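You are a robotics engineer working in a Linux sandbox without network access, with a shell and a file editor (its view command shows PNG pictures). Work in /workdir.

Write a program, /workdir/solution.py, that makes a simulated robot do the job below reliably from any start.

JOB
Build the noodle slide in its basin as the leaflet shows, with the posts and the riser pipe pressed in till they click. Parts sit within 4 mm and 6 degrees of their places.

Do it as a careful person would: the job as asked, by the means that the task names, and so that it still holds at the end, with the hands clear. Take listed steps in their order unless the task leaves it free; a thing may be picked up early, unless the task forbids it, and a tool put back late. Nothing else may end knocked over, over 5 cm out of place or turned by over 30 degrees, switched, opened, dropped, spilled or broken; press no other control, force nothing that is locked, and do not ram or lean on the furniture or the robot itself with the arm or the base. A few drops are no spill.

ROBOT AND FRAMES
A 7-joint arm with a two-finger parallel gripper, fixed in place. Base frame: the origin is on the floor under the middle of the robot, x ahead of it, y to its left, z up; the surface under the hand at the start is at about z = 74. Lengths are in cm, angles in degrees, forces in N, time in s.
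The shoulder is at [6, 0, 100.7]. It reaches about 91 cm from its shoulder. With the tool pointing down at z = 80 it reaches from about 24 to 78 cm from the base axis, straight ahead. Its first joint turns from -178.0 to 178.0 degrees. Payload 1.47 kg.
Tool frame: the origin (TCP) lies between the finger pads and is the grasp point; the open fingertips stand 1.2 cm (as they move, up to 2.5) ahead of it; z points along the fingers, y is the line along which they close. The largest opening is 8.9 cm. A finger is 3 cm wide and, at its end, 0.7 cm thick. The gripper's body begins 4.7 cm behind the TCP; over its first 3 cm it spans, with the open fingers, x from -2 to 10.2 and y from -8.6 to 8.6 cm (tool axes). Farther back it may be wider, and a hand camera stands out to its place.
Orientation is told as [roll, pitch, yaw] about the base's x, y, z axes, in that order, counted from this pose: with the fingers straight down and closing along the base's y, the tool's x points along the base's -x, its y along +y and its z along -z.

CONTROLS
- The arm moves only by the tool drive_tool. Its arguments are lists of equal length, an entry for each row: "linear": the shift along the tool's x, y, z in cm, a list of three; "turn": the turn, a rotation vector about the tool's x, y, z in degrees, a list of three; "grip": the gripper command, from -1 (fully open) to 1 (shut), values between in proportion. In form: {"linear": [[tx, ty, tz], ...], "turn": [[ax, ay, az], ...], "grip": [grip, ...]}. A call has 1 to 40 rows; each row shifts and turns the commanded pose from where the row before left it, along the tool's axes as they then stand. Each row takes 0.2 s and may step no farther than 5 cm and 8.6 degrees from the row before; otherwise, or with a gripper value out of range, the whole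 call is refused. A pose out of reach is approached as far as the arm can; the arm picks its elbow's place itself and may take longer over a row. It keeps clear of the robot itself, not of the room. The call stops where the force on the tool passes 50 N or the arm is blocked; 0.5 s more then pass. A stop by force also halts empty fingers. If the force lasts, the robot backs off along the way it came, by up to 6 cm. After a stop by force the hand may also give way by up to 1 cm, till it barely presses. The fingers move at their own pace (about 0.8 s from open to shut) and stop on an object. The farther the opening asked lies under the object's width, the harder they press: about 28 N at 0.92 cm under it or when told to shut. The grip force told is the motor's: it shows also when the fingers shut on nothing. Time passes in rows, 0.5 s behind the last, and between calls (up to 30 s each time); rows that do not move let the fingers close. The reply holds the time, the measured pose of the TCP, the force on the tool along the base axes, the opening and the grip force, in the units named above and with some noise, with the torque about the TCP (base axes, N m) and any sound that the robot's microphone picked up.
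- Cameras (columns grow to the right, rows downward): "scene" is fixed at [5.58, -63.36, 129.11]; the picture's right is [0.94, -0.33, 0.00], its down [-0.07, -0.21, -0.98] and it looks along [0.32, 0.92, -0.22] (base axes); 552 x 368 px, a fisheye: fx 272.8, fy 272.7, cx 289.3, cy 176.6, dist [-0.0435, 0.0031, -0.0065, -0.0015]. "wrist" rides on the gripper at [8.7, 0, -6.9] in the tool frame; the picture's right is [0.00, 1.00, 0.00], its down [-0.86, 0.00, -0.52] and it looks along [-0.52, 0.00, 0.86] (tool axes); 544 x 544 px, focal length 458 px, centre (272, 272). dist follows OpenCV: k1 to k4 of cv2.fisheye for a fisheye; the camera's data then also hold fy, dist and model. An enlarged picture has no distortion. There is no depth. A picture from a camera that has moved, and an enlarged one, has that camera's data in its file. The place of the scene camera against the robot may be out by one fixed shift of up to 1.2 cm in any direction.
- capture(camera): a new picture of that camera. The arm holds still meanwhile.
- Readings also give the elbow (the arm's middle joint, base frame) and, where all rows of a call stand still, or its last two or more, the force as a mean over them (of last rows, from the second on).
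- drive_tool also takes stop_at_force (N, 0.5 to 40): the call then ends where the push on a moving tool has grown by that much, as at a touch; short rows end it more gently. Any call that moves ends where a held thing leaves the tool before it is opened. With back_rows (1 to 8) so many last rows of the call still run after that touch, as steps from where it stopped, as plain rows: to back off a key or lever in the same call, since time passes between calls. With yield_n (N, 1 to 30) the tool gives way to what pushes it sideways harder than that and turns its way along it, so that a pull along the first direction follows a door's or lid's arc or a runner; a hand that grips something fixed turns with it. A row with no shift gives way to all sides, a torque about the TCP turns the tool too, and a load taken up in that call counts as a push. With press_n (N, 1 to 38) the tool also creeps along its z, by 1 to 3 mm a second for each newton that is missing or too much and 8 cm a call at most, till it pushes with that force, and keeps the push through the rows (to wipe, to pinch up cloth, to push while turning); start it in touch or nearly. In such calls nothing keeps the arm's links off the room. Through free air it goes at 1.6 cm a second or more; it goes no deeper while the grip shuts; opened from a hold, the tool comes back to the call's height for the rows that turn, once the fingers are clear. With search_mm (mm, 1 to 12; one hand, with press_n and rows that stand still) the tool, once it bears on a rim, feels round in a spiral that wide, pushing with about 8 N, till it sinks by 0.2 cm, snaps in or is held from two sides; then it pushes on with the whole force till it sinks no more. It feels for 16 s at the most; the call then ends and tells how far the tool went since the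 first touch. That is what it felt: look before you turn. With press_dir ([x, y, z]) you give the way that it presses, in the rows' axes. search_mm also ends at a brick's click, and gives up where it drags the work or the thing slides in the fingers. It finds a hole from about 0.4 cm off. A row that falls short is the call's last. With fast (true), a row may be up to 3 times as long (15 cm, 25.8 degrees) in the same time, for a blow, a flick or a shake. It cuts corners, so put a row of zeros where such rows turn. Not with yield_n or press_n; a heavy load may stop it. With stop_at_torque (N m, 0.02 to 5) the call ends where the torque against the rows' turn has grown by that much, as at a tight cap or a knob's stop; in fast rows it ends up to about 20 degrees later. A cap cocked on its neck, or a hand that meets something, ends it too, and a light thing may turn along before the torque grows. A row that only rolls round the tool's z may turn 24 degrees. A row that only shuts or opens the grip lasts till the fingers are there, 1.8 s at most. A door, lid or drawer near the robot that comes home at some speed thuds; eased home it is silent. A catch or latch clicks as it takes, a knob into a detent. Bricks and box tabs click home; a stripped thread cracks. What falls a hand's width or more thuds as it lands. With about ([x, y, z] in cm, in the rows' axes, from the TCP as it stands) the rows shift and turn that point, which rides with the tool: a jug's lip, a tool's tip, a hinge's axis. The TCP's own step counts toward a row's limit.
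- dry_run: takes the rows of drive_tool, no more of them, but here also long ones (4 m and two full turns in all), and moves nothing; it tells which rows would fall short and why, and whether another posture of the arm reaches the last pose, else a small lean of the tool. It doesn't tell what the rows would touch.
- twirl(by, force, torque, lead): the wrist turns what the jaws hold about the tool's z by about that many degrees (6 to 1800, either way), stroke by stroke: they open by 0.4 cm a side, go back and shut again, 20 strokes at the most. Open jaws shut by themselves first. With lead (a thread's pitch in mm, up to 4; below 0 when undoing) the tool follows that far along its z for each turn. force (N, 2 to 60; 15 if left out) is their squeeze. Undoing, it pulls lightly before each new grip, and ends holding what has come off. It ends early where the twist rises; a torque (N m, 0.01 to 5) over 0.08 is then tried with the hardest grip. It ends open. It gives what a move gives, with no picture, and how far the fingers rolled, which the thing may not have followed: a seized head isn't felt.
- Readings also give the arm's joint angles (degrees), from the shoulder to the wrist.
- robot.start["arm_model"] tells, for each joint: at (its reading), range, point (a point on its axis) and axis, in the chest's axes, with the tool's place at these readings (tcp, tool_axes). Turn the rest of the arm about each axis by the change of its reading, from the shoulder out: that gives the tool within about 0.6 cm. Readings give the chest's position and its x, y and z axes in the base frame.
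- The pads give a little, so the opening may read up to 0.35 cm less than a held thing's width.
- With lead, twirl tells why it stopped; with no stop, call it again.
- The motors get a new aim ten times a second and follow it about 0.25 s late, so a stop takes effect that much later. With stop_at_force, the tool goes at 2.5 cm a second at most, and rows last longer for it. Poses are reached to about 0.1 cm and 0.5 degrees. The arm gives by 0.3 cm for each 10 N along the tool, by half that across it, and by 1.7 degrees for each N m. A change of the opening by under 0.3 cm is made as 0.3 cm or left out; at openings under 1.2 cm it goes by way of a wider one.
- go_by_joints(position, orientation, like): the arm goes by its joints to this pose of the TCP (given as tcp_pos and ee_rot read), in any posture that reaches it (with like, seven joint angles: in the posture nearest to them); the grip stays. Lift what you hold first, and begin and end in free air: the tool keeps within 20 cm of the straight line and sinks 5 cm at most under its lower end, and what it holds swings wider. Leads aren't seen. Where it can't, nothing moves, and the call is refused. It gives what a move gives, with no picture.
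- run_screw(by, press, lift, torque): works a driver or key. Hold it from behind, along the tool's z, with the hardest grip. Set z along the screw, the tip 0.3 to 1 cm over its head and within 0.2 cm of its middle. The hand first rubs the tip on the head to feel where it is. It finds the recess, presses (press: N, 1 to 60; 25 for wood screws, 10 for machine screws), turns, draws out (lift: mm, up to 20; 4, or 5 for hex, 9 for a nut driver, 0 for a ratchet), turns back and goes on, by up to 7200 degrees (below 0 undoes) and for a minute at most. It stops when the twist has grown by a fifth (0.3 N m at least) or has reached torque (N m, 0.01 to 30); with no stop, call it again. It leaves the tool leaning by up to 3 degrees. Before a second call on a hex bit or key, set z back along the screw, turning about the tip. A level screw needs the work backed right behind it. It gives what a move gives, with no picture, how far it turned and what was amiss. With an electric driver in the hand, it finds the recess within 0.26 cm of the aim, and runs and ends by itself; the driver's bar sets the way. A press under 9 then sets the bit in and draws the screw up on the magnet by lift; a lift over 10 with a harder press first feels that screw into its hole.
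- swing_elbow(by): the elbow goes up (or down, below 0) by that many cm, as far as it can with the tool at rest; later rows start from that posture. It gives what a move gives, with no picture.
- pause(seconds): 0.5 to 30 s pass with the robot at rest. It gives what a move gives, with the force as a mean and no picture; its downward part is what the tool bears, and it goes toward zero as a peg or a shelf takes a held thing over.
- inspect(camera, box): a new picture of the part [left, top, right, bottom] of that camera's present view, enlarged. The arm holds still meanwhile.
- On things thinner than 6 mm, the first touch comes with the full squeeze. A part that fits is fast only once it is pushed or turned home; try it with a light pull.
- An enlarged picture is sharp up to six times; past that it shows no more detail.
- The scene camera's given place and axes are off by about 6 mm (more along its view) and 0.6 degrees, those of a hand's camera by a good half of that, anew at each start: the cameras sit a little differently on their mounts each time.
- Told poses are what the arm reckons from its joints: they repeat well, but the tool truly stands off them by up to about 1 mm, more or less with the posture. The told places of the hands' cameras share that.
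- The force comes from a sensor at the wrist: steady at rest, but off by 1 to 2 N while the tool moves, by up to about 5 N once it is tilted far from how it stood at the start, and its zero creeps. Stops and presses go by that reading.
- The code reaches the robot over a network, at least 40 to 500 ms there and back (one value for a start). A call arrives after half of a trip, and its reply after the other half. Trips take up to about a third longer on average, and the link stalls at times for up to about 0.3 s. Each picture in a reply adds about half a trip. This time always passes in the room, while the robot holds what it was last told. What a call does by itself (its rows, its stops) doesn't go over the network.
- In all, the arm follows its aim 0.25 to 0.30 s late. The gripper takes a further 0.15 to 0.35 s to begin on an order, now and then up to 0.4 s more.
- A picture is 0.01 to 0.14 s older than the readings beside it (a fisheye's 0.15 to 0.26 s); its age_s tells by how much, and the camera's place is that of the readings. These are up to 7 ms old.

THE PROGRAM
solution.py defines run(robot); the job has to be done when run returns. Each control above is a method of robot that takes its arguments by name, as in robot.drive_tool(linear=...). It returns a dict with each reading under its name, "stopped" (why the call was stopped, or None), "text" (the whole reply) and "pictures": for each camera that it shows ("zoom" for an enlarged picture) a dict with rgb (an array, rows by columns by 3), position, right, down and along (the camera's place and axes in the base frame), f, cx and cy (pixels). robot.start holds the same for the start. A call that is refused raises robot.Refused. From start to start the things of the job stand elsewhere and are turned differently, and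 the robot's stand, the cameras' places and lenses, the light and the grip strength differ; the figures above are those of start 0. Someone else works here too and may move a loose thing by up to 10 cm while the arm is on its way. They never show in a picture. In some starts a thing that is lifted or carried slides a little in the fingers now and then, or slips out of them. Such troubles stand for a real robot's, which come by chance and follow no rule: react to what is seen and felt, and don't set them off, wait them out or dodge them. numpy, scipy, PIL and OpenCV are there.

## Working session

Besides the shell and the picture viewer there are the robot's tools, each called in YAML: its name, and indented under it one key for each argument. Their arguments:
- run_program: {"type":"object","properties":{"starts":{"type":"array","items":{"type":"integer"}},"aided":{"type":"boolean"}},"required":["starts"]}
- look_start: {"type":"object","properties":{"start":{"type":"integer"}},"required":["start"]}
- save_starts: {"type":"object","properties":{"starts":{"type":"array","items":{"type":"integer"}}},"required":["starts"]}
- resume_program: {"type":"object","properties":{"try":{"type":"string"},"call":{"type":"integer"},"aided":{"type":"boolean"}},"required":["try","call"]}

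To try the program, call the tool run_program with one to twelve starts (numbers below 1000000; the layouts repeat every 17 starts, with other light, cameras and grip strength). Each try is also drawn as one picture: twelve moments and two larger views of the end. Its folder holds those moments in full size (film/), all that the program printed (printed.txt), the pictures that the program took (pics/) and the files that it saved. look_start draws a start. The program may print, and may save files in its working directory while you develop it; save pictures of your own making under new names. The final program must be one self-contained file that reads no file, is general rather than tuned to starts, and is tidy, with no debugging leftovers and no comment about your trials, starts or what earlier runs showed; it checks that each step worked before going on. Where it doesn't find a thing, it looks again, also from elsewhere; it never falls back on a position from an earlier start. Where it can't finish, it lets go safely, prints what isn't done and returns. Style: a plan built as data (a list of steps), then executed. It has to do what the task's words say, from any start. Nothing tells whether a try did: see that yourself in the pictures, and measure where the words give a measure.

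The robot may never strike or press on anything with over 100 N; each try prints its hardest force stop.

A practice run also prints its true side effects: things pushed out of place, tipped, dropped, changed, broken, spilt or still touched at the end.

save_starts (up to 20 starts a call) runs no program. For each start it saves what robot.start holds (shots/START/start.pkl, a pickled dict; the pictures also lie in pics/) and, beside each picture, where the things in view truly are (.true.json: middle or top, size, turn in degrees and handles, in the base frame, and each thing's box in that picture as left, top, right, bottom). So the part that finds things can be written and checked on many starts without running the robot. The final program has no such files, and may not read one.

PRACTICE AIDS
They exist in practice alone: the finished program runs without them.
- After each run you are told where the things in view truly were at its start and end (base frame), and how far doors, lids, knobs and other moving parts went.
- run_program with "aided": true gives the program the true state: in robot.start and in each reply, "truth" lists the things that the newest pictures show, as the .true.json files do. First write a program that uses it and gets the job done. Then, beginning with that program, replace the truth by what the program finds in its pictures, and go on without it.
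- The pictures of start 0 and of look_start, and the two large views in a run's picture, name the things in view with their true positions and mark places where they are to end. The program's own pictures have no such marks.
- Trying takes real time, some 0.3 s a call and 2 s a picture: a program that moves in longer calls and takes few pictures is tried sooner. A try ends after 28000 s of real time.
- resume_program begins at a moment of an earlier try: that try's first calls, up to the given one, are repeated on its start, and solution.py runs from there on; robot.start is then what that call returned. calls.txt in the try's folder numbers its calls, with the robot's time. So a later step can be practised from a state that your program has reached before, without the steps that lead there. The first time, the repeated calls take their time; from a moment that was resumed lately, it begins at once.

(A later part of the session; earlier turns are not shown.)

```bash
cd /workdir; for s in 0 4 5 10 13 15; do echo "== $s"; grep -E "FLIP|TROUBLE|STEP|searched \['|Trace" runs/029_start$s/log.txt | cut -c1-110 | sed 's/ft_force.*//; s/ F:.*//' | grep -vE "STEP [a-z ]+ [0-4]\.[0-9]+ [0-9.]+ [0-9]+ goal" | grep -vE "STEP short post|does not click" ; done; grep -n -i "50 N\|force" runs/029_start15/calls.txt | head
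```

```text
== 0
#199 358s TROUBLE it slipped out of the fingers
#517 948s TROUBLE it slipped out of the fingers
#591 1072s FLIPSTEP 37.96 0.45 77.00
#604 1108s TROUBLE it slipped out of the fingers
#624 1141s STEP long chute 28.69 2.86 18 goal
#728 1400s TROUBLE the long chute does not go into its seat
#800 1533s TROUBLE there is no way to take the spout
#822 1572s TROUBLE there is no way to take the spout
#844 1611s TROUBLE there is no way to take the spout
#866 1650s TROUBLE there is no way to take the spout
#888 1688s TROUBLE there is no way to take the spout
#908 1724s TROUBLE there is no way to take the spout
== 4
#180 315s TROUBLE it slipped out of the fingers
#485 885s STEP short chute 15.16 4.68 31 goal
#502 932s TROUBLE the short chute has turned too far in the fingers
#548 1017s FLIPSTEP 42.91 0.45 77.00
#581 1080s FLIPSTEP 14.01 2.86 176.00
#594 1112s TROUBLE it slipped out of the fingers
#613 1142s STEP long chute 31.23 0.45 60 stage 0
== 5
#557 1215s FLIPSTEP 38.97 0.45 77.00
#584 1285s FLIPSTEP 14.21 2.86 176.00
#614 1360s FLIPPED (40.02 -26.96 76.28)
#620 1369s STEP long chute 51.40 2.86 46 stage 77
#650 1454s STEP long chute 31.94 0.45 59 stage 0
== 10
#547 1000s FLIPSTEP 38.40 0.45 77.00
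#578 1056s FLIPSTEP 13.96 2.86 176.00
#612 1118s FLIPPED (43.6 49.37 76.03)
#618 1126s STEP long chute 52.54 2.86 45 stage 77
#651 1202s STEP long chute 33.62 0.45 60 stage 0
#706 1315s STEP short chute 6.95 4.68 31 goal
#710 1324s TROUBLE the short chute is not where it was
#716 1336s STEP short chute 6.95 4.68 31 goal
#720 1346s TROUBLE the short chute is not where it was
#726 1357s STEP short chute 6.95 4.68 31 goal
#730 1366s TROUBLE the short chute is not where it was
#736 1379s STEP short chute 6.95 4.68 31 goal
#753 1406s TROUBLE the short chute is not seen in the fingers
== 13
#135 234s TROUBLE the dish is not where it was
#562 996s FLIPSTEP 38.38 0.45 77.00
#592 1054s FLIPSTEP 14.26 2.86 176.00
#620 1110s FLIPPED (35.45 -33.69 76.07)
#626 1117s STEP long chute 51.53 2.86 46 stage 77
#656 1191s STEP long chute 31.83 0.45 59 stage 0
#714 1326s STEP short chute 6.58 4.80 30 goal
#751 1386s TROUBLE it slipped out of the fingers
#770 1418s STEP long chute 46.65 2.86 4 stage 77
#779 1462s TROUBLE it slipped out of the fingers
#800 1500s STEP long chute 47.09 2.86 12 stage 77
#830 1574s STEP long chute 31.08 0.45 58 stage 0
#869 1665s TROUBLE it slipped out of the fingers
== 15
#622 1171s STEP long chute 5.09 4.80 15 goal
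#651 1218s STEP short chute 6.37 4.80 30 goal
#678 1260s FLIPSTEP 38.81 0.45 77.00
#709 1317s FLIPSTEP 14.43 2.86 176.00
#739 1372s FLIPPED (40.88 -27.91 76.24)
#745 1379s STEP long chute 49.06 2.86 45 stage 77
#778 1457s STEP long chute 29.21 2.86 18 goal
```

```bash
cd /workdir && awk -F'[# ]' '$2>=680 && $2<=800' runs/029_start0/log.txt | cut -c1-190; echo; grep -n -iE "passed|blocked|50 N" runs/029_start15/log.txt | cut -c1-250; head -5 runs/029_start15/calls.txt | cut -c1-200
```

```text
#687 1285s update basin (0.04 -0.05 0) [s0.4 c0.86 e0.78 k0.97] TRUE-EST (-0.03 0.14 0.03) tilt 0 dyaw 0.1
#687 1285s check strainer (-0.04 0.08 -0.01 0 -0.51 0.75) [s1.0 c0.98 e0.69 k0.99] [s1.0 c0.99 e0.79 k0.99] TRUE-EST (0.06 -0.02 0.1) tilt 0
#687 1285s check dish (0.02 0.02 0.03 -0.5 -0.33 0.01) [s1.0 c0.72 e0.79 k0.71] [s1.0 c0.72 e0.83 k0.71] TRUE-EST (-0.09 0.02 0.1) tilt 0
#687 1285s check dish (0.06 -0.05 0.03 -0.24 -0.36 -0.14) [s1.0 c0.76 e0.77 k0.64] [s1.0 c0.75 e0.80 k0.61] TRUE-EST (-0.05 0.13 0.1) tilt 0
#687 1285s check dish (0.02 -0.11 0.01 -0.28 -0.07 0.08) [s1.0 c0.72 e0.75 k0.66] [s1.0 c0.73 e0.82 k0.64] TRUE-EST (-0.01 0.13 0.1) tilt 0
#687 1285s check long chute (0.01 0.04 0.02 -0.18 -0.09 0.18) [s1.0 c0.95 e0.72 k0.88] [s1.0 c0.95 e0.86 k0.89] TRUE-EST (-0.01 0.15 0.06) tilt 0 dyaw 0.1
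#687 1285s check short chute (0.01 0.03 0.07 0.15 0.39 0.02) [s0.8 c0.89 e0.69 k0.65] [s0.9 c0.88 e0.78 k0.62] TRUE-EST (-0.11 0.12 0.15) tilt 0 dyaw 0.1
#687 1285s check long chute (0.27 -0.86 0.39 -2.25 -0.98 0.75) [s1.0 c0.70 e0.32 k0.20] [s1.0 c0.81 e0.50 k0.25] TRUE-EST (-0.1 1.1 0.56) tilt 15 dyaw -3.9
#687 1285s check spout (-0.2 0.03 -0.14 0.83 2.86 0.48) [s1.0 c0.88 e0.57 k0.92] [s1.0 c0.95 e0.72 k0.99] TRUE-EST (0.05 0.15 -0.15) tilt 4 dyaw -0.9
#690 1295s update long chute (0.47 0.84 -0.29) [s1.0 c0.93 e0.76 k0.76] TRUE-EST (-0.23 -0.46 0.47) tilt 15 dyaw -1.4
#690 1295s STEP long chute 3.26 4.80 14 goal
#694 1301s update long chute (0.03 0.01 -0.17) [s0.7 c0.89 e0.70 k0.90] TRUE-EST (-0.26 -0.46 0.64) tilt 15 dyaw -1.1
#698 1308s gripped long chute 4.80 F: [0.5, 0.2, 0.6] | mean force: [0.42, 0.16, 0.67] | w: 4.79
#702 1311s basin (-0.09 -0.09 -0.14) [s0.1 c0.92 e0.86 k0.81] TRUE-EST (-0.11 0.04 0.03) tilt 0 dyaw 0.2
#702 1311s held (0.1 0.09 -0.16 -0.32 -2.7 0.04) [s0.6 c0.93 e0.67 k0.95] TRUE-EST (-0.16 -0.45 0.49) tilt 17 dyaw -0.9
#704 1317s basin (0.03 -0.02 0.13) [s0.1 c0.79 e0.84 k1.00] TRUE-EST (-0.08 0.03 0.03) tilt 0 dyaw 0.1
#704 1317s held (-0.04 -0.03 0.1 -0.04 -0.45 -0.35) [s0.5 c0.95 e0.64 k0.99] TRUE-EST (-0.14 -0.38 0.4) tilt 16 dyaw -1.0
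#708 1324s lowered (0.03 0.01 1.19) F: [0.6, 0.1, 0.6] | w: 4.79 | stopped in row 10: touch
#709 1341s searched (0.04 -0.04 1.15) F: [0.6, 0.3, 8.0] | mean force: [0.35, 0.19, 7.55] | w: 4.79 | the tool went since the first touch: [-0.04, -0.03, -0.04]
#711 1343s basin (-0.02 0.04 -0.01) [s0.1 c0.89 e0.78 k1.00] TRUE-EST (-0.1 0.06 0.03) tilt 0 dyaw 0.1
#711 1343s held (-0.01 0.01 0.11 -0.04 -0.32 -0.09) [s0.6 c0.94 e0.64 k0.96] TRUE-EST (-0.15 -0.42 0.55) tilt 16 dyaw -1.2
#713 1346s basin (0.01 -0.05 -0.04) [s0.1 c0.75 e0.80 k1.00] TRUE-EST (-0.08 0.02 0.03) tilt 0 dyaw 0.2
#713 1346s held (0.02 -0.06 0.01 -0.22 -0.8 0.15) [s0.5 c0.95 e0.66 k0.97] TRUE-EST (-0.14 -0.45 0.48) tilt 16 dyaw -1.6
#717 1352s lowered (0.01 0 1.06) F: [0.8, 0.7, 0.7] | w: 4.79 | stopped in row 11: touch
#718 1370s searched (0.11 -0.03 1.01) F: [1.1, 1.5, 6.5] | mean force: [0.29, 0.38, 7.6] | w: 4.79 | the tool went since the first touch: [0.05, 0.0, -0.03]
#720 1372s basin (0.01 0.04 0.06) [s0.1 c0.81 e0.76 k0.99] TRUE-EST (-0.08 0.05 0.03) tilt 0 dyaw 0.1
#720 1372s held (-0.01 0.03 -0.04 -0.19 -0.6 0.01) [s0.6 c0.94 e0.64 k0.97] TRUE-EST (-0.2 -0.43 0.46) tilt 15 dyaw -1.6
#722 1374s basin (-0.05 -0.02 -0.02) [s0.1 c0.69 e0.82 k1.00] TRUE-EST (-0.12 0.02 0.03) tilt 0 dyaw 0.1
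#722 1374s held (-0.01 -0.03 -0.04 -0.32 0.45 0.09) [s0.6 c0.96 e0.64 k0.94] TRUE-EST (-0.17 -0.45 0.54) tilt 15 dyaw -0.7
#726 1381s lowered (0.02 -0.02 1.1) F: [0.4, 0.2, 0.7] | w: 4.79 | stopped in row 11: touch
#727 1398s searched (0.02 -0.03 1.08) F: [2.2, 1.3, 8.1] | mean force: [0.25, 0.13, 7.59] | w: 4.79 | the tool went since the first touch: [-0.06, 0.0, -0.01]
#728 1400s TROUBLE the long chute does not go into its seat F: [0.6, 0.1, -0.4] | w: 4.79
#748 1436s match long chute (52.04 40.05 76.74) 0.00 [s1.0 c0.94 e0.87 k0.98] TRUE-EST (-0.14 -0.05 -0.04) tilt 0 dyaw -0.1
#748 1436s match long chute (53.66 38.09 76.09) 77.00 [s1.0 c0.36 e0.36 k0.23] TRUE-EST (-1.76 1.91 0.61) tilt 0 dyaw 178.9
#748 1436s match long chute (52.04 40.05 76.68) 0.14 [s1.0 c0.95 e0.89 k0.98] TRUE-EST (-0.14 -0.05 0.02) tilt 0 dyaw -0.1
#748 1436s searched []
#751 1447s update long chute (0 0.03 -0.12) [s1.0 c0.97 e0.91 k0.96] TRUE-EST (-0.14 -0.08 0.08) tilt 0 dyaw -0.1
#751 1447s STEP long chute 2.75 4.80 15 goal
#755 1454s update long chute (0.01 0.07 -0.04) [s0.8 c0.99 e0.86 k0.89] TRUE-EST (-0.15 -0.15 0.01) tilt 0 dyaw -0.1
#759 1460s gripped long chute 4.80 F: [0.6, 0.2, 0.4] | mean force: [0.54, 0.17, 0.4] | w: 4.76
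#765 1467s basin (0.09 0.07 0.07) [s0.1 c0.96 e0.84 k0.95] TRUE-EST (-0.04 0.11 0.03) tilt 0 dyaw 0.0
#765 1467s held (-0.04 0.04 0.01 0.07 -1.67 -0.18) [s0.6 c0.93 e0.77 k0.92] TRUE-EST (-0.12 -0.02 -0.15) tilt 0 dyaw -0.1
#767 1473s basin (-0.06 -0.08 -0.09) [s0.1 c0.72 e0.85 k1.00] TRUE-EST (-0.09 0.02 0.03) tilt 0 dyaw 0.1
#767 1473s held (0.04 -0.02 0.06 -0.07 1.48 0.21) [s0.5 c0.95 e0.84 k0.94] TRUE-EST (-0.2 -0.07 0.06) tilt 2 dyaw 0.2
#769 1480s lowered (0.05 0.03 0.03) F: [0.4, 0.2, 0.4] | w: 4.76 | stopped in row 20: touch
#772 1483s check long chute (-0.04 -0.02 0.05 -0.58 -0.11 -0.1) [s0.8 c0.92 e0.61 k0.62] [s0.8 c0.92 e0.89 k0.62] TRUE-EST (-0.15 -0.02 0.06) tilt 0 dyaw 0.1
#782 1496s update basin (-0.03 -0.11 0) [s0.4 c0.88 e0.78 k0.98] TRUE-EST (-0.06 0.13 0.02) tilt 0 dyaw 0.1
#782 1496s check strainer (-0.01 0.08 0 -0.05 -0.64 0.43) [s1.0 c0.99 e0.73 k0.99] [s1.0 c0.99 e0.81 k0.99] TRUE-EST (0.04 -0.03 0.1) tilt 0
#782 1496s check dish (0.02 0.09 0.06 0.72 -0.24 0.08) [s1.0 c0.76 e0.78 k0.69] [s1.0 c0.78 e0.86 k0.69] TRUE-EST (-0.11 0.01 0.1) tilt 0
#782 1496s check dish (0.06 -0.01 0.07 0.53 -0.17 -0.03) [s1.0 c0.79 e0.77 k0.68] [s1.0 c0.81 e0.85 k0.66] TRUE-EST (-0.07 0.11 0.1) tilt 0
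#782 1496s check dish (0.02 -0.09 0.03 -0.08 -0.03 0.26) [s1.0 c0.76 e0.76 k0.70] [s1.0 c0.75 e0.84 k0.68] TRUE-EST (-0.04 0.12 0.1) tilt 0
#782 1496s check long chute (0 0.01 0.02 -0.38 -0.03 0.16) [s1.0 c0.94 e0.78 k0.90] [s1.0 c0.95 e0.86 k0.90] TRUE-EST (-0.03 0.14 0.06) tilt 0 dyaw 0.1
#782 1496s check short chute (0 0.05 0.06 0.13 0.23 -0.07) [s0.8 c0.90 e0.70 k0.69] [s0.9 c0.89 e0.83 k0.67] TRUE-EST (-0.14 0.11 0.15) tilt 0 dyaw 0.1
#782 1496s check spout (0.02 0.14 -0.1 2.52 -1.25 0.22) [s1.0 c0.00 e0.27 k0.00] [s1.0 c0.00 e0.30 k0.00] TRUE-EST (-1.97 5.43 -20.85) tilt 90 dyaw 140.1
#782 1496s check long chute (-0.03 0.02 0.05 0.43 -0.04 -0.23) [s1.0 c0.89 e0.79 k0.69] [s1.0 c0.88 e0.84 k0.67] TRUE-EST (-0.12 0.08 0.06) tilt 0 dyaw 0.1
#793 1514s match spout (58.28 -0.44 75.8) 0.00 [s0.9 c0.89 e0.41 k0.66] TRUE-EST (0.22 0.54 0.5) tilt 90 dyaw 3.0
#793 1514s match spout (58.74 -0.31 75.76) 177.00 [s1.0 c0.87 e0.39 k0.70] TRUE-EST (-0.24 0.41 0.54) tilt 90 dyaw 11.0
#793 1514s match spout (58.54 0.03 76.15) 90.94 [s0.8 c0.91 e0.69 k0.95] TRUE-EST (-0.04 0.07 0.15) tilt 90 dyaw -0.3
#793 1514s update leaflet (0.35 0.29 0) [s0.5 c0.81 e0.68 k0.96]
#793 1514s check strainer (-0.04 0.12 -0.02 0.3 -0.08 1.11) [s1.0 c0.98 e0.68 k0.98] [s1.0 c0.98 e0.80 k0.98] TRUE-EST (0.04 -0.03 0.1) tilt 0
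#793 1514s check dish (0.07 0.08 -0.01 0.04 -0.35 -0.04) [s1.0 c0.65 e0.73 k0.54] [s1.0 c0.67 e0.83 k0.50] TRUE-EST (-0.11 0.01 0.1) tilt 0
#793 1514s check dish (0.1 0 -0.02 0.09 -0.11 -0.11) [s1.0 c0.66 e0.68 k0.58] [s1.0 c0.66 e0.78 k0.57] TRUE-EST (-0.07 0.11 0.1) tilt 0
#793 1514s check dish (0.06 -0.07 -0.01 0.08 -0.31 0.22) [s1.0 c0.66 e0.71 k0.59] [s0.9 c0.66 e0.82 k0.60] TRUE-EST (-0.04 0.12 0.1) tilt 0
#793 1514s check long chute (0 0.05 0 0.12 0.01 0.11) [s0.8 c0.93 e0.78 k0.77] [s0.8 c0.91 e0.87 k0.78] TRUE-EST (-0.03 0.14 0.06) tilt 0 dyaw 0.1
#793 1514s check long chute (-0.03 -0.02 -0.01 0.01 0.09 -0.24) [s1.0 c0.90 e0.80 k0.57] [s1.0 c0.90 e0.83 k0.56] TRUE-EST (-0.12 0.08 0.06) tilt 0 dyaw 0.1
#793 1514s searched []
#800 1533s update spout (0.05 -0.01 0.15) [s1.0 c0.95 e0.65 k0.95] TRUE-EST (-0.08 0.09 0) tilt 90 dyaw -0.1
#800 1533s TROUBLE there is no way to take the spout F: [-0.2, 0.5, 0.1] | w: 8.79

146:#414 793s pressed 37 79.57 F: [-1.3, 0.2, 0.6] | mean force: [-2.54, -9.81, 27.1] | w: 1.96 | stops so far: 1, the hardest at 50 N | stopped in row 5: the force on the tool passed its limit at 50 N (the readings are from after the stop); the comm
147:#416 796s TROUBLE the short post does not click F: [-1.3, 0.4, -0.7] | w: 4.36 | stops so far: 1, the hardest at 50 N
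151:#431 849s gripped short post 2.00 F: [-1.7, 0.6, -1.0] | mean force: [-1.53, 0.5, -0.93] | w: 2.0 | stops so far: 1, the hardest at 50 N
154:#444 869s laid (0.04 0.06 -0.03) F: [0.1, 1.1, 0.9] | w: 2.0 | stops so far: 1, the hardest at 50 N | stopped in row 9: touch
158:#464 901s gripped short post 2.00 F: [-1.0, 0.0, -1.3] | mean force: [-0.91, -0.03, -1.36] | w: 1.96 | stops so far: 1, the hardest at 50 N
163:#476 924s lowered (0.04 0 0.2) F: [-0.7, 1.1, 0.9] | w: 1.96 | stops so far: 1, the hardest at 50 N | stopped in row 26: touch
164:#477 926s pressed 22 80.11 F: [-7.4, 0.0, 21.1] | mean force: [-6.65, -0.13, 19.27] | w: 1.96 | heard: snap | stops so far: 1, the hardest at 50 N
170:#493 952s gripped medium post 2.00 F: [0.4, 0.0, -1.5] | mean force: [0.35, 0.14, -1.29] | w: 1.96 | stops so far: 1, the hardest at 50 N
175:#505 972s lowered (-0.02 -0.01 0.11) F: [0.4, -0.4, -0.5] | w: 1.96 | stops so far: 1, the hardest at 50 N | stopped in row 27: touch
176:#506 974s pressed 22 84.71 F: [-9.0, -3.4, 22.0] | mean force: [-7.28, -2.89, 18.15] | w: 1.96 | heard: snap | stops so far: 1, the hardest at 50 N
181:#520 997s gripped medium post 2.00 F: [-0.6, 0.0, -1.6] | mean force: [-0.49, -0.04, -1.59] | w: 2.0 | stops so far: 1, the hardest at 50 N
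186:#530 1012s lowered (0 0.05 2.04) F: [-0.8, 0.4, -1.0] | w: 2.0 | stops so far: 1, the hardest at 50 N | stopped in row 12: touch
187:#531 1015s searched (0.09 0 -0.03) F: [-3.6, -0.6, 0.4] | mean force: [-2.5, -0.49, 6.04] | w: 2.0 | the tool went since the first touch: [0.05, -0.03, -2.06] | heard: snap | stops so far: 1, the hardest at 50 N | stopped in row 8: it sank and be
191:#545 1040s gripped riser 1.60 F: [0.1, 0.2, -1.2] | mean force: [0.01, 0.17, -1.23] | w: 1.61 | stops so far: 1, the hardest at 50 N
198:#557 1058s lowered (0.11 -0.04 -0.01) F: [-0.3, 0.1, -1.0] | w: 1.61 | stops so far: 1, the hardest at 50 N | stopped in row 23: touch
199:#558 1061s pressed 22 96.51 F: [-2.5, -1.2, 21.9] | mean force: [-1.76, -0.9, 16.21] | w: 1.61 | heard: snap | stops so far: 1, the hardest at 50 N
203:#573 1086s gripped tall post 2.00 F: [0.3, 0.5, -0.7] | mean force: [0.09, 0.43, -0.8] | w: 2.0 | stops so far: 1, the hardest at 50 N
208:#585 1108s lowered (0.01 0.05 0.12) F: [-0.4, 0.2, -0.9] | w: 2.0 | stops so far: 1, the hardest at 50 N | stopped in row 29: touch
209:#586 1110s pressed 22 89.18 F: [-7.2, -1.9, 22.0] | mean force: [-5.63, -1.64, 17.35] | w: 2.0 | heard: snap | stops so far: 1, the hardest at 50 N
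213:#600 1133s gripped tall post 2.00 F: [-0.2, 0.1, -1.7] | mean force: [-0.13, 0.17, -1.68] | w: 1.96 | stops so far: 1, the hardest at 50 N
218:#612 1155s lowered (0.06 -0.03 0.13) F: [-0.4, 0.1, -1.2] | w: 1.96 | stops so far: 1, the hardest at 50 N | stopped in row 27: touch
219:#613 1157s pressed 22 89.24 F: [-6.0, -1.2, 22.5] | mean force: [-4.76, -0.76, 17.64] | w: 1.96 | heard: snap | stops so far: 1, the hardest at 50 N
224:#630 1185s gripped long chute 4.80 F: [0.5, 0.2, -1.6] | mean force: [0.61, 0.13, -1.57] | w: 4.8 | stops so far: 1, the hardest at 50 N
229:#643 1205s lowered (0.03 -0.02 0.02) F: [-0.1, 0.2, -1.2] | w: 4.8 | stops so far: 1, the hardest at 50 N | stopped in row 19: touch
234:#658 1232s gripped short chute 4.80 F: [0.9, 0.3, -0.9] | mean force: [0.92, 0.33, -0.95] | w: 4.8 | stops so far: 1, the hardest at 50 N
237:#671 1250s lowered (0.07 -0.01 0.02) F: [1.5, 0.8, -0.6] | w: 4.8 | stops so far: 1, the hardest at 50 N | stopped in row 19: touch
242:#687 1285s gripped long chute 0.45 F: [-0.1, 0.1, -1.5] | mean force: [-0.09, 0.21, -1.58] | w: 0.44 | stops so far: 1, the hardest at 50 N
245:#700 1306s laid (0.04 0.05 0.36) F: [-2.4, 0.9, 0.8] | w: 0.44 | stops so far: 1, the hardest at 50 N | stopped in row 6: touch
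249:#717 1340s gripped long chute 2.86 F: [1.3, 0.5, -0.1] | mean force: [1.32, 0.69, -0.16] | w: 2.88 | stops so far: 1, the hardest at 50 N
253:#730 1361s laid (0 -0.01 0.73) F: [0.5, 0.5, -0.1] | w: 2.88 | stops so far: 1, the hardest at 50 N | stopped in row 4: touch
259:#752 1421s gripped long chute 2.86 F: [0.7, 0.6, 0.2] | mean force: [0.51, 0.69, 0.2] | w: 2.93 | stops so far: 1, the hardest at 50 N
262:#766 1443s laid (-0.05 -0.04 -0.14) F: [1.3, 0.5, 0.3] | w: 2.93 | stops so far: 1, the hardest at 50 N | stopped in row 10: touch
266:#785 1487s gripped long chute 2.86 F: [-0.5, 1.0, -1.3] | mean force: [-0.43, 0.86, -1.24] | w: 2.88 | stops so far: 1, the hardest at 50 N
272:#800 1510s lowered (-0.02 -0.03 0.86) F: [1.4, 0.4, -0.2] | w: 2.88 | stops so far: 1, the hardest at 50 N | stopped in row 13: touch
273:#801 1519s searched (0.49 0.13 0.36) F: [2.2, 0.9, -0.2] | mean force: [1.33, 0.32, 6.35] | w: 2.93 | the tool went since the first touch: [0.49, 0.15, -0.52] | stops so far: 1, the hardest at 50 N | stopped in row 8: it sank and bears again, or 
276:#809 1530s lowered (0.06 0.13 0.71) F: [3.8, 2.4, -2.2] | w: 2.93 | stops so far: 1, the hardest at 50 N | stopped in row 13: touch
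277:#810 1548s searched (0.25 0.01 -0.18) F: [-0.9, 3.7, 6.6] | mean force: [0.93, 1.47, 6.24] | w: 2.93 | the tool went since the first touch: [0.15, -0.13, -0.08] | stops so far: 1, the hardest at 50 N
282:#828 1575s gripped spout 2.60 F: [0.1, 0.5, -1.1] | mean force: [0.14, 0.42, -1.38] | w: 2.6 | stops so far: 1, the hardest at 50 N
289:#840 1594s lowered (-0.03 0.02 -0.16) F: [0.2, 0.5, -0.4] | w: 2.6 | stops so far: 1, the hardest at 50 N | stopped in row 25: touch
1 1.0 s drive_tool
2 4.6 s go_by_joints
3 7.4 s go_by_joints
4 9.0 s drive_tool
5 9.2 s capture
```

```bash
cd /workdir && awk -F'[# ]' '$2>=700 && $2<=790' runs/029_start10/log.txt | cut -c1-170;  echo; awk -F'[# ]' '$2>=480 && $2<=505' runs/029_start4/log.txt | cut -c1-170
```

```text
#700 1306s lowered (-0.02 -0.08 0) F: [0.4, -0.4, 0.7] | w: 4.76 | stopped in row 20: touch
#703 1310s check long chute (0.05 0.06 0.01 0.22 0.02 -0.3) [s1.0 c0.97 e0.43 k0.76] [s1.0 c0.98 e0.85 k0.87] TRUE-EST (-0.12 -0.08 0.06) tilt 0 dyaw -0.8
#706 1315s update short chute (-0.07 0.06 -0.05) [s1.0 c1.00 e0.86 k0.99] TRUE-EST (-0.06 0 -0.01) tilt 0 dyaw -0.4
#706 1315s STEP short chute 6.95 4.68 31 goal
#710 1324s update short chute (0.28 -0.61 -0.04) [s0.8 c0.99 e0.83 k0.98] TRUE-EST (-0.34 0.61 -0.01) tilt 0 dyaw -0.6
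#710 1324s TROUBLE the short chute is not where it was F: [0.7, -0.7, 0.5] | w: 7.2
#716 1336s update short chute (-0.28 0.6 -0.05) [s1.0 c0.99 e0.85 k0.99] TRUE-EST (-0.06 0.02 0) tilt 0 dyaw -0.4
#716 1336s STEP short chute 6.95 4.68 31 goal
#720 1346s update short chute (0.27 -0.62 -0.06) [s0.8 c0.99 e0.84 k0.98] TRUE-EST (-0.33 0.63 0.01) tilt 0 dyaw -0.6
#720 1346s TROUBLE the short chute is not where it was F: [1.1, -0.6, 0.2] | w: 7.2
#726 1357s update short chute (-0.3 0.62 -0.04) [s1.0 c1.00 e0.85 k0.99] TRUE-EST (-0.03 0.01 -0.01) tilt 0 dyaw -0.4
#726 1357s STEP short chute 6.95 4.68 31 goal
#730 1366s update short chute (0.3 -0.6 -0.07) [s0.8 c0.99 e0.86 k0.98] TRUE-EST (-0.33 0.61 0.01) tilt 0 dyaw -0.6
#730 1366s TROUBLE the short chute is not where it was F: [0.7, -0.6, -0.1] | w: 7.2
#736 1379s update short chute (-0.29 0.59 -0.04) [s1.0 c1.00 e0.84 k0.99] TRUE-EST (-0.05 0.01 -0.02) tilt 0 dyaw -0.4
#736 1379s STEP short chute 6.95 4.68 31 goal
#740 1388s update short chute (0.05 0.04 -0.1) [s0.9 c0.96 e0.76 k0.88] TRUE-EST (-0.1 -0.02 0.05) tilt 0 dyaw -0.6
#744 1396s gripped short chute 4.68 F: [0.9, -0.7, -0.2] | mean force: [0.86, -0.73, 0.03] | w: 4.76
#748 1400s refused go_by_joints it found no way there; nothing moved (42.9 61.4 0.7 42.1 22.1 49.3 98.2) (36.31 46.14 0.35 61.24 -0.11 68.53 9.18) (61.49 41.15 90.32)
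#753 1406s basin (-0.17 -0.08 -0.05) [s0.1 c0.69 e0.46 k0.71] TRUE-EST (0.07 0.11 0.03) tilt 0 dyaw 0.3
#753 1406s held poor [s1.0 c0.40 e0.43 k0.40]
#753 1406s held (0.39 -0.1 0.02 0.12 1.09 0.28) [s1.0 c0.40 e0.43 k0.40] TRUE-EST (0.12 -0.3 0.12) tilt 1 dyaw -0.2
#753 1406s TROUBLE the short chute is not seen in the fingers F: [0.7, 0.1, -0.6] | w: 4.76
#772 1443s match short chute (37.5 41.15 76.55) 0.00 [s1.0 c0.94 e0.75 k0.97] TRUE-EST (-0.1 -0.05 -0.05) tilt 0 dyaw -0.5
#772 1443s match short chute (35.16 41.44 76.02) 77.00 [s1.0 c0.37 e0.30 k0.24] TRUE-EST (2.24 -0.34 0.48) tilt 0 dyaw -5.6
#772 1443s match short chute (37.49 41.14 76.46) 0.09 [s1.0 c0.96 e0.80 k0.98] TRUE-EST (-0.09 -0.04 0.04) tilt 0 dyaw -0.5
#772 1443s check dish (0.17 0.09 0.06 -0.62 1.04 0.22) [s0.9 c0.70 e0.60 k0.59] [s1.0 c0.76 e0.73 k0.61] TRUE-EST (0.03 0.12 0.1) tilt 0
#772 1443s check dish (0.42 0.02 0.03 1.64 -0.14 0.03) [s0.6 c0.56 e0.54 k0.48] [s0.5 c0.69 e0.68 k0.70] TRUE-EST (0.1 0.15 0.1) tilt 0
#772 1443s check long chute (-0.06 -0.05 0.1 0.87 -0.53 0.27) [s0.6 c0.94 e0.68 k0.91] [s0.6 c0.96 e0.70 k0.89] TRUE-EST (0.01 0.05 0.06) tilt 0 dyaw -0.7
#772 1443s searched []
#775 1454s update short chute (-0.06 0.03 0.01) [s1.0 c0.89 e0.88 k0.84] TRUE-EST (-0.03 -0.07 0.03) tilt 0 dyaw -0.6
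#775 1454s STEP short chute 2.07 4.80 0 goal
#779 1462s update short chute (-0.04 0.03 -0.1) [s1.0 c0.95 e0.80 k0.74] TRUE-EST (0.02 -0.1 0.05) tilt 0 dyaw -0.5
#783 1468s gripped short chute 4.80 F: [0.4, -0.5, 0.2] | mean force: [0.7, -0.52, 0.25] | w: 4.76
#789 1475s basin (0.09 0.03 -0.06) [s0.1 c0.87 e0.77 k1.00] TRUE-EST (-0.01 0.06 0.03) tilt 0 dyaw 0.3
#789 1475s held (-0.06 -0.09 0.12 0.01 -0.02 0.07) [s0.9 c0.89 e0.76 k0.63] TRUE-EST (0.04 -0.06 0.05) tilt 0 dyaw 0.1

#485 885s update short chute (0.03 0.08 -0.11) [s1.0 c0.99 e0.84 k0.99] TRUE-EST (-0.03 0.17 0.05) tilt 0 dyaw 0.2
#485 885s STEP short chute 15.16 4.68 31 goal
#489 912s update short chute (0.1 0.05 -0.13) [s1.0 c0.95 e0.72 k0.72] TRUE-EST (-0.13 0.12 0.07) tilt 0 dyaw 0.1
#493 920s gripped short chute 4.68 F: [-1.3, -0.1, -0.2] | mean force: [-1.25, -0.09, -0.15] | w: 4.77
#497 925s refused go_by_joints it found no way there; nothing moved (51.3 44.8 -3.7 42.7 8.6 41.9 133.7) (29.7 36.78 -1.4 46.52 11.12 75.08 62.95) (66.18 37.82 112.93)
#502 932s basin (-0.04 -0.01 0.21) [s0.4 c0.95 e0.70 k0.97] TRUE-EST (0.08 0.1 0.02) tilt 0 dyaw -0.4
#502 932s held poor [s1.0 c1.00 e0.41 k0.63]
#502 932s held (0.95 -0.03 0.15 -0.32 15.22 4.51) [s1.0 c0.97 e0.65 k0.45] TRUE-EST (-1.18 -1.19 1.64) tilt 3 dyaw 8.0
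#502 932s TROUBLE the short chute has turned too far in the fingers F: [-0.7, 0.6, -0.1] | w: 4.77
```

```bash
cd /workdir && wc -l src/* && cat build.sh && cat src/a_base.py src/b_arm.py
```

```text
   71 src/a_base.py
   70 src/b_arm.py
  207 src/c_shapes.py
  447 src/d_vision.py
  195 src/e_world.py
  385 src/f_planner.py
   93 src/g_hand.py
  433 src/h_builder.py
   41 src/i_plan.py
   12 src/j_run.py
 1954 total
#!/bin/bash
cd /workdir
if [ "$1" = final ]; then cat src/*.py | grep -vE '^\s*(log\(|dev_picture\(|for view in views: dev_picture)' > solution.py
else cat src/*.py dev/z_dev.py > solution.py; fi
[ -n "$2" ] && cat "$2" >> solution.py
python -c "exec(compile(open('/workdir/solution.py').read(),'s','exec'))"
"""Builds the noodle slide: finds the parts with the wrist camera and fits them in the leaflet's order.

Lengths are in cm, angles in degrees, forces in N. A pose is a 4 x 4 matrix.
"""
import re
from collections import Counter
from dataclasses import dataclass, field
from functools import lru_cache
from itertools import cycle, product

import cv2
import numpy as np
from scipy.optimize import least_squares
from scipy.spatial import cKDTree
from scipy.spatial.transform import Rotation

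TABLE = 74.0
X, Y, Z = np.eye(3)
inv, norm = np.linalg.inv, np.linalg.norm


# ---------------------------------------------------------------- poses

def spin(axis, degrees):
    turn, along = np.radians(degrees)[..., None, None], np.outer(axis, axis)
    return along + np.cos(turn) * (np.eye(3) - along) + np.sin(turn) * np.cross(np.eye(3), axis)


def pose(place=(0, 0, 0), turn=np.eye(3)):
    T = np.eye(4)
    T[:3, :3], T[:3, 3] = turn, place
    return T


def shift(x=0.0, y=0.0, z=0.0):
    return pose((x, y, z))


def about(axis, degrees):
    return pose(turn=spin(axis, degrees))


def twist(six):
    return pose(six[:3], Rotation.from_rotvec(six[3:], degrees=True).as_matrix())


def untwist(T):
    return np.r_[T[:3, 3], Rotation.from_matrix(T[:3, :3]).as_rotvec(degrees=True)]


def apply(T, points):
    return points @ T[:3, :3].T + T[:3, 3]


def apart(A, B):
    """The distance and the angle between two poses."""
    six = untwist(inv(A) @ B)
    return norm(six[:3]), norm(six[3:])


def angle(a, b):
    return np.degrees(np.arctan2(norm(np.cross(a, b)), np.dot(a, b)))


def heading(vector):
    return np.degrees(np.arctan2(vector[..., 1], vector[..., 0]))


def wrap(degrees):
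    return (degrees + 180) % 360 - 180


# ---------------------------------------------------------------- the arm's kinematics

class Arm:
    """Kinematics from the robot's own arm model, for postures with the elbow up and the third joint at zero."""
    LOW = np.array([-150, -75, -1, 14, -115, -70, -158])
    HIGH = np.array([150, 105, 1, 175, 115, 160, 158])

    def __init__(self, start):
        model, chest = start["arm_model"], np.array(start["chest position"])
        self.points, self.axes = np.array(model["point"]) + chest, np.array(model["axis"])
        self.axes /= norm(self.axes, axis=1)[:, None]
        self.tool = pose(model["tcp"] + chest, Rotation.from_matrix(np.transpose(model["tool_axes"])).as_matrix())
        self.tool, self.points, self.axes = (part[0] for part in self.forward(-np.array(model["at"])))
        self.shoulder = self.points[1]

    def forward(self, joints):
        """The tool's poses, and each joint's point and axis, for rows of joint angles."""
        joints = np.atleast_2d(joints)
        T, points, axes = np.tile(np.eye(4), (len(joints), 1, 1)), [], []
        for point, axis, turn in zip(self.points, self.axes, joints.T):
            points.append(T[:, :3, :3] @ point + T[:, :3, 3])
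            axes.append(T[:, :3, :3] @ axis)
            T[:, :3, :3] = T[:, :3, :3] @ spin(axis, turn)
            T[:, :3, 3] = points[-1] - T[:, :3, :3] @ point
        return T @ self.tool, np.stack(points, 1), np.stack(axes, 1)

    def _with_last_joint(self, poses, q7):
        """The joints that bring the wrist where q7 puts it, how far they miss being square, and the reach left."""
        moved = poses @ inv(self.tool)
        hand = moved[:, :3, :3] @ spin(self.axes[6], -q7)
        wrist = (moved[:, :3, :3] @ self.points[6] + moved[:, :3, 3]
                 + hand @ (self.points[5] - self.points[6]) - self.shoulder)
        upper, fore = (complex(v[2], v[0]) for v in (self.points[3] - self.shoulder, self.points[5] - self.points[3]))
        span = wrist[:, 2] + 1j * np.hypot(wrist[:, 0], wrist[:, 1])
        cosine = (abs(span) ** 2 + abs(upper) ** 2 - abs(fore) ** 2) / (2 * abs(span) * abs(upper))
        elbow = abs(upper) * np.exp(1j * (np.angle(span) - np.arccos(np.clip(cosine, -1, 1))))
        q1, q2 = heading(wrist), np.angle(elbow / upper, deg=True)
        q4 = (np.angle((span - elbow) / fore, deg=True) - q2 + 90) % 360 - 90
        rest = (spin(Z, q1) @ spin(Y, q2 + q4)).transpose(0, 2, 1) @ hand
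        q5 = np.degrees(np.arctan2(-rest[:, 0, 1], rest[:, 1, 1]))
        q6 = np.degrees(np.arctan2(-rest[:, 2, 0], rest[:, 2, 2]))
        return np.c_[q1, q2, 0 * q1, q4, q5, q6, q7], rest[:, 2, 1], abs(upper) + abs(fore) - abs(span)

    def inverse(self, poses):
        """Joint angles for each pose; NaN where it is out of easy reach."""
        poses, grid = np.reshape(poses, (-1, 4, 4)), np.linspace(-180, 180, 31)
        miss = self._with_last_joint(np.repeat(poses, len(grid), 0), np.tile(grid, len(poses)))[1]
        miss = miss.reshape(len(poses), len(grid))
        which, at = np.nonzero(miss[:, :-1] * miss[:, 1:] <= 0)
        low, high, at_low = grid[at], grid[at + 1], miss[which, at]
        for _ in range(10):
            joints, miss, slack = self._with_last_joint(poses[which], (low + high) / 2)
            beyond = miss * at_low > 0
            low, high = np.where(beyond, joints[:, 6], low), np.where(beyond, high, joints[:, 6])
        wrist_bent = abs(joints[:, 5]) > 10
        good = np.flatnonzero((slack > 0.8) & wrist_bent & (joints > self.LOW).all(1) & (joints < self.HIGH).all(1))
        good = good[np.argsort(-abs(joints[good, 4]))]
        found = np.full((len(poses), 7), np.nan)
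        found[which[good]] = joints[good]
        return found

    def spine(self, joints):
        """For each posture, the middles of balls that fill the forearm, its bow to one side, and the wrist."""
        _, points, axes = self.forward(joints)
        wrist, along, across = points[:, 5], axes[:, 4], axes[:, 5]
        return np.stack([wrist - back * along for back in (15, 20, 25, 30)]
                        + [wrist - back * along - 4 * across for back in (0, 4, 8, 12)]
                        + [wrist + 1.5 * across, (wrist + points[:, 6] - 9.7 * axes[:, 6]) / 2], 1)
```

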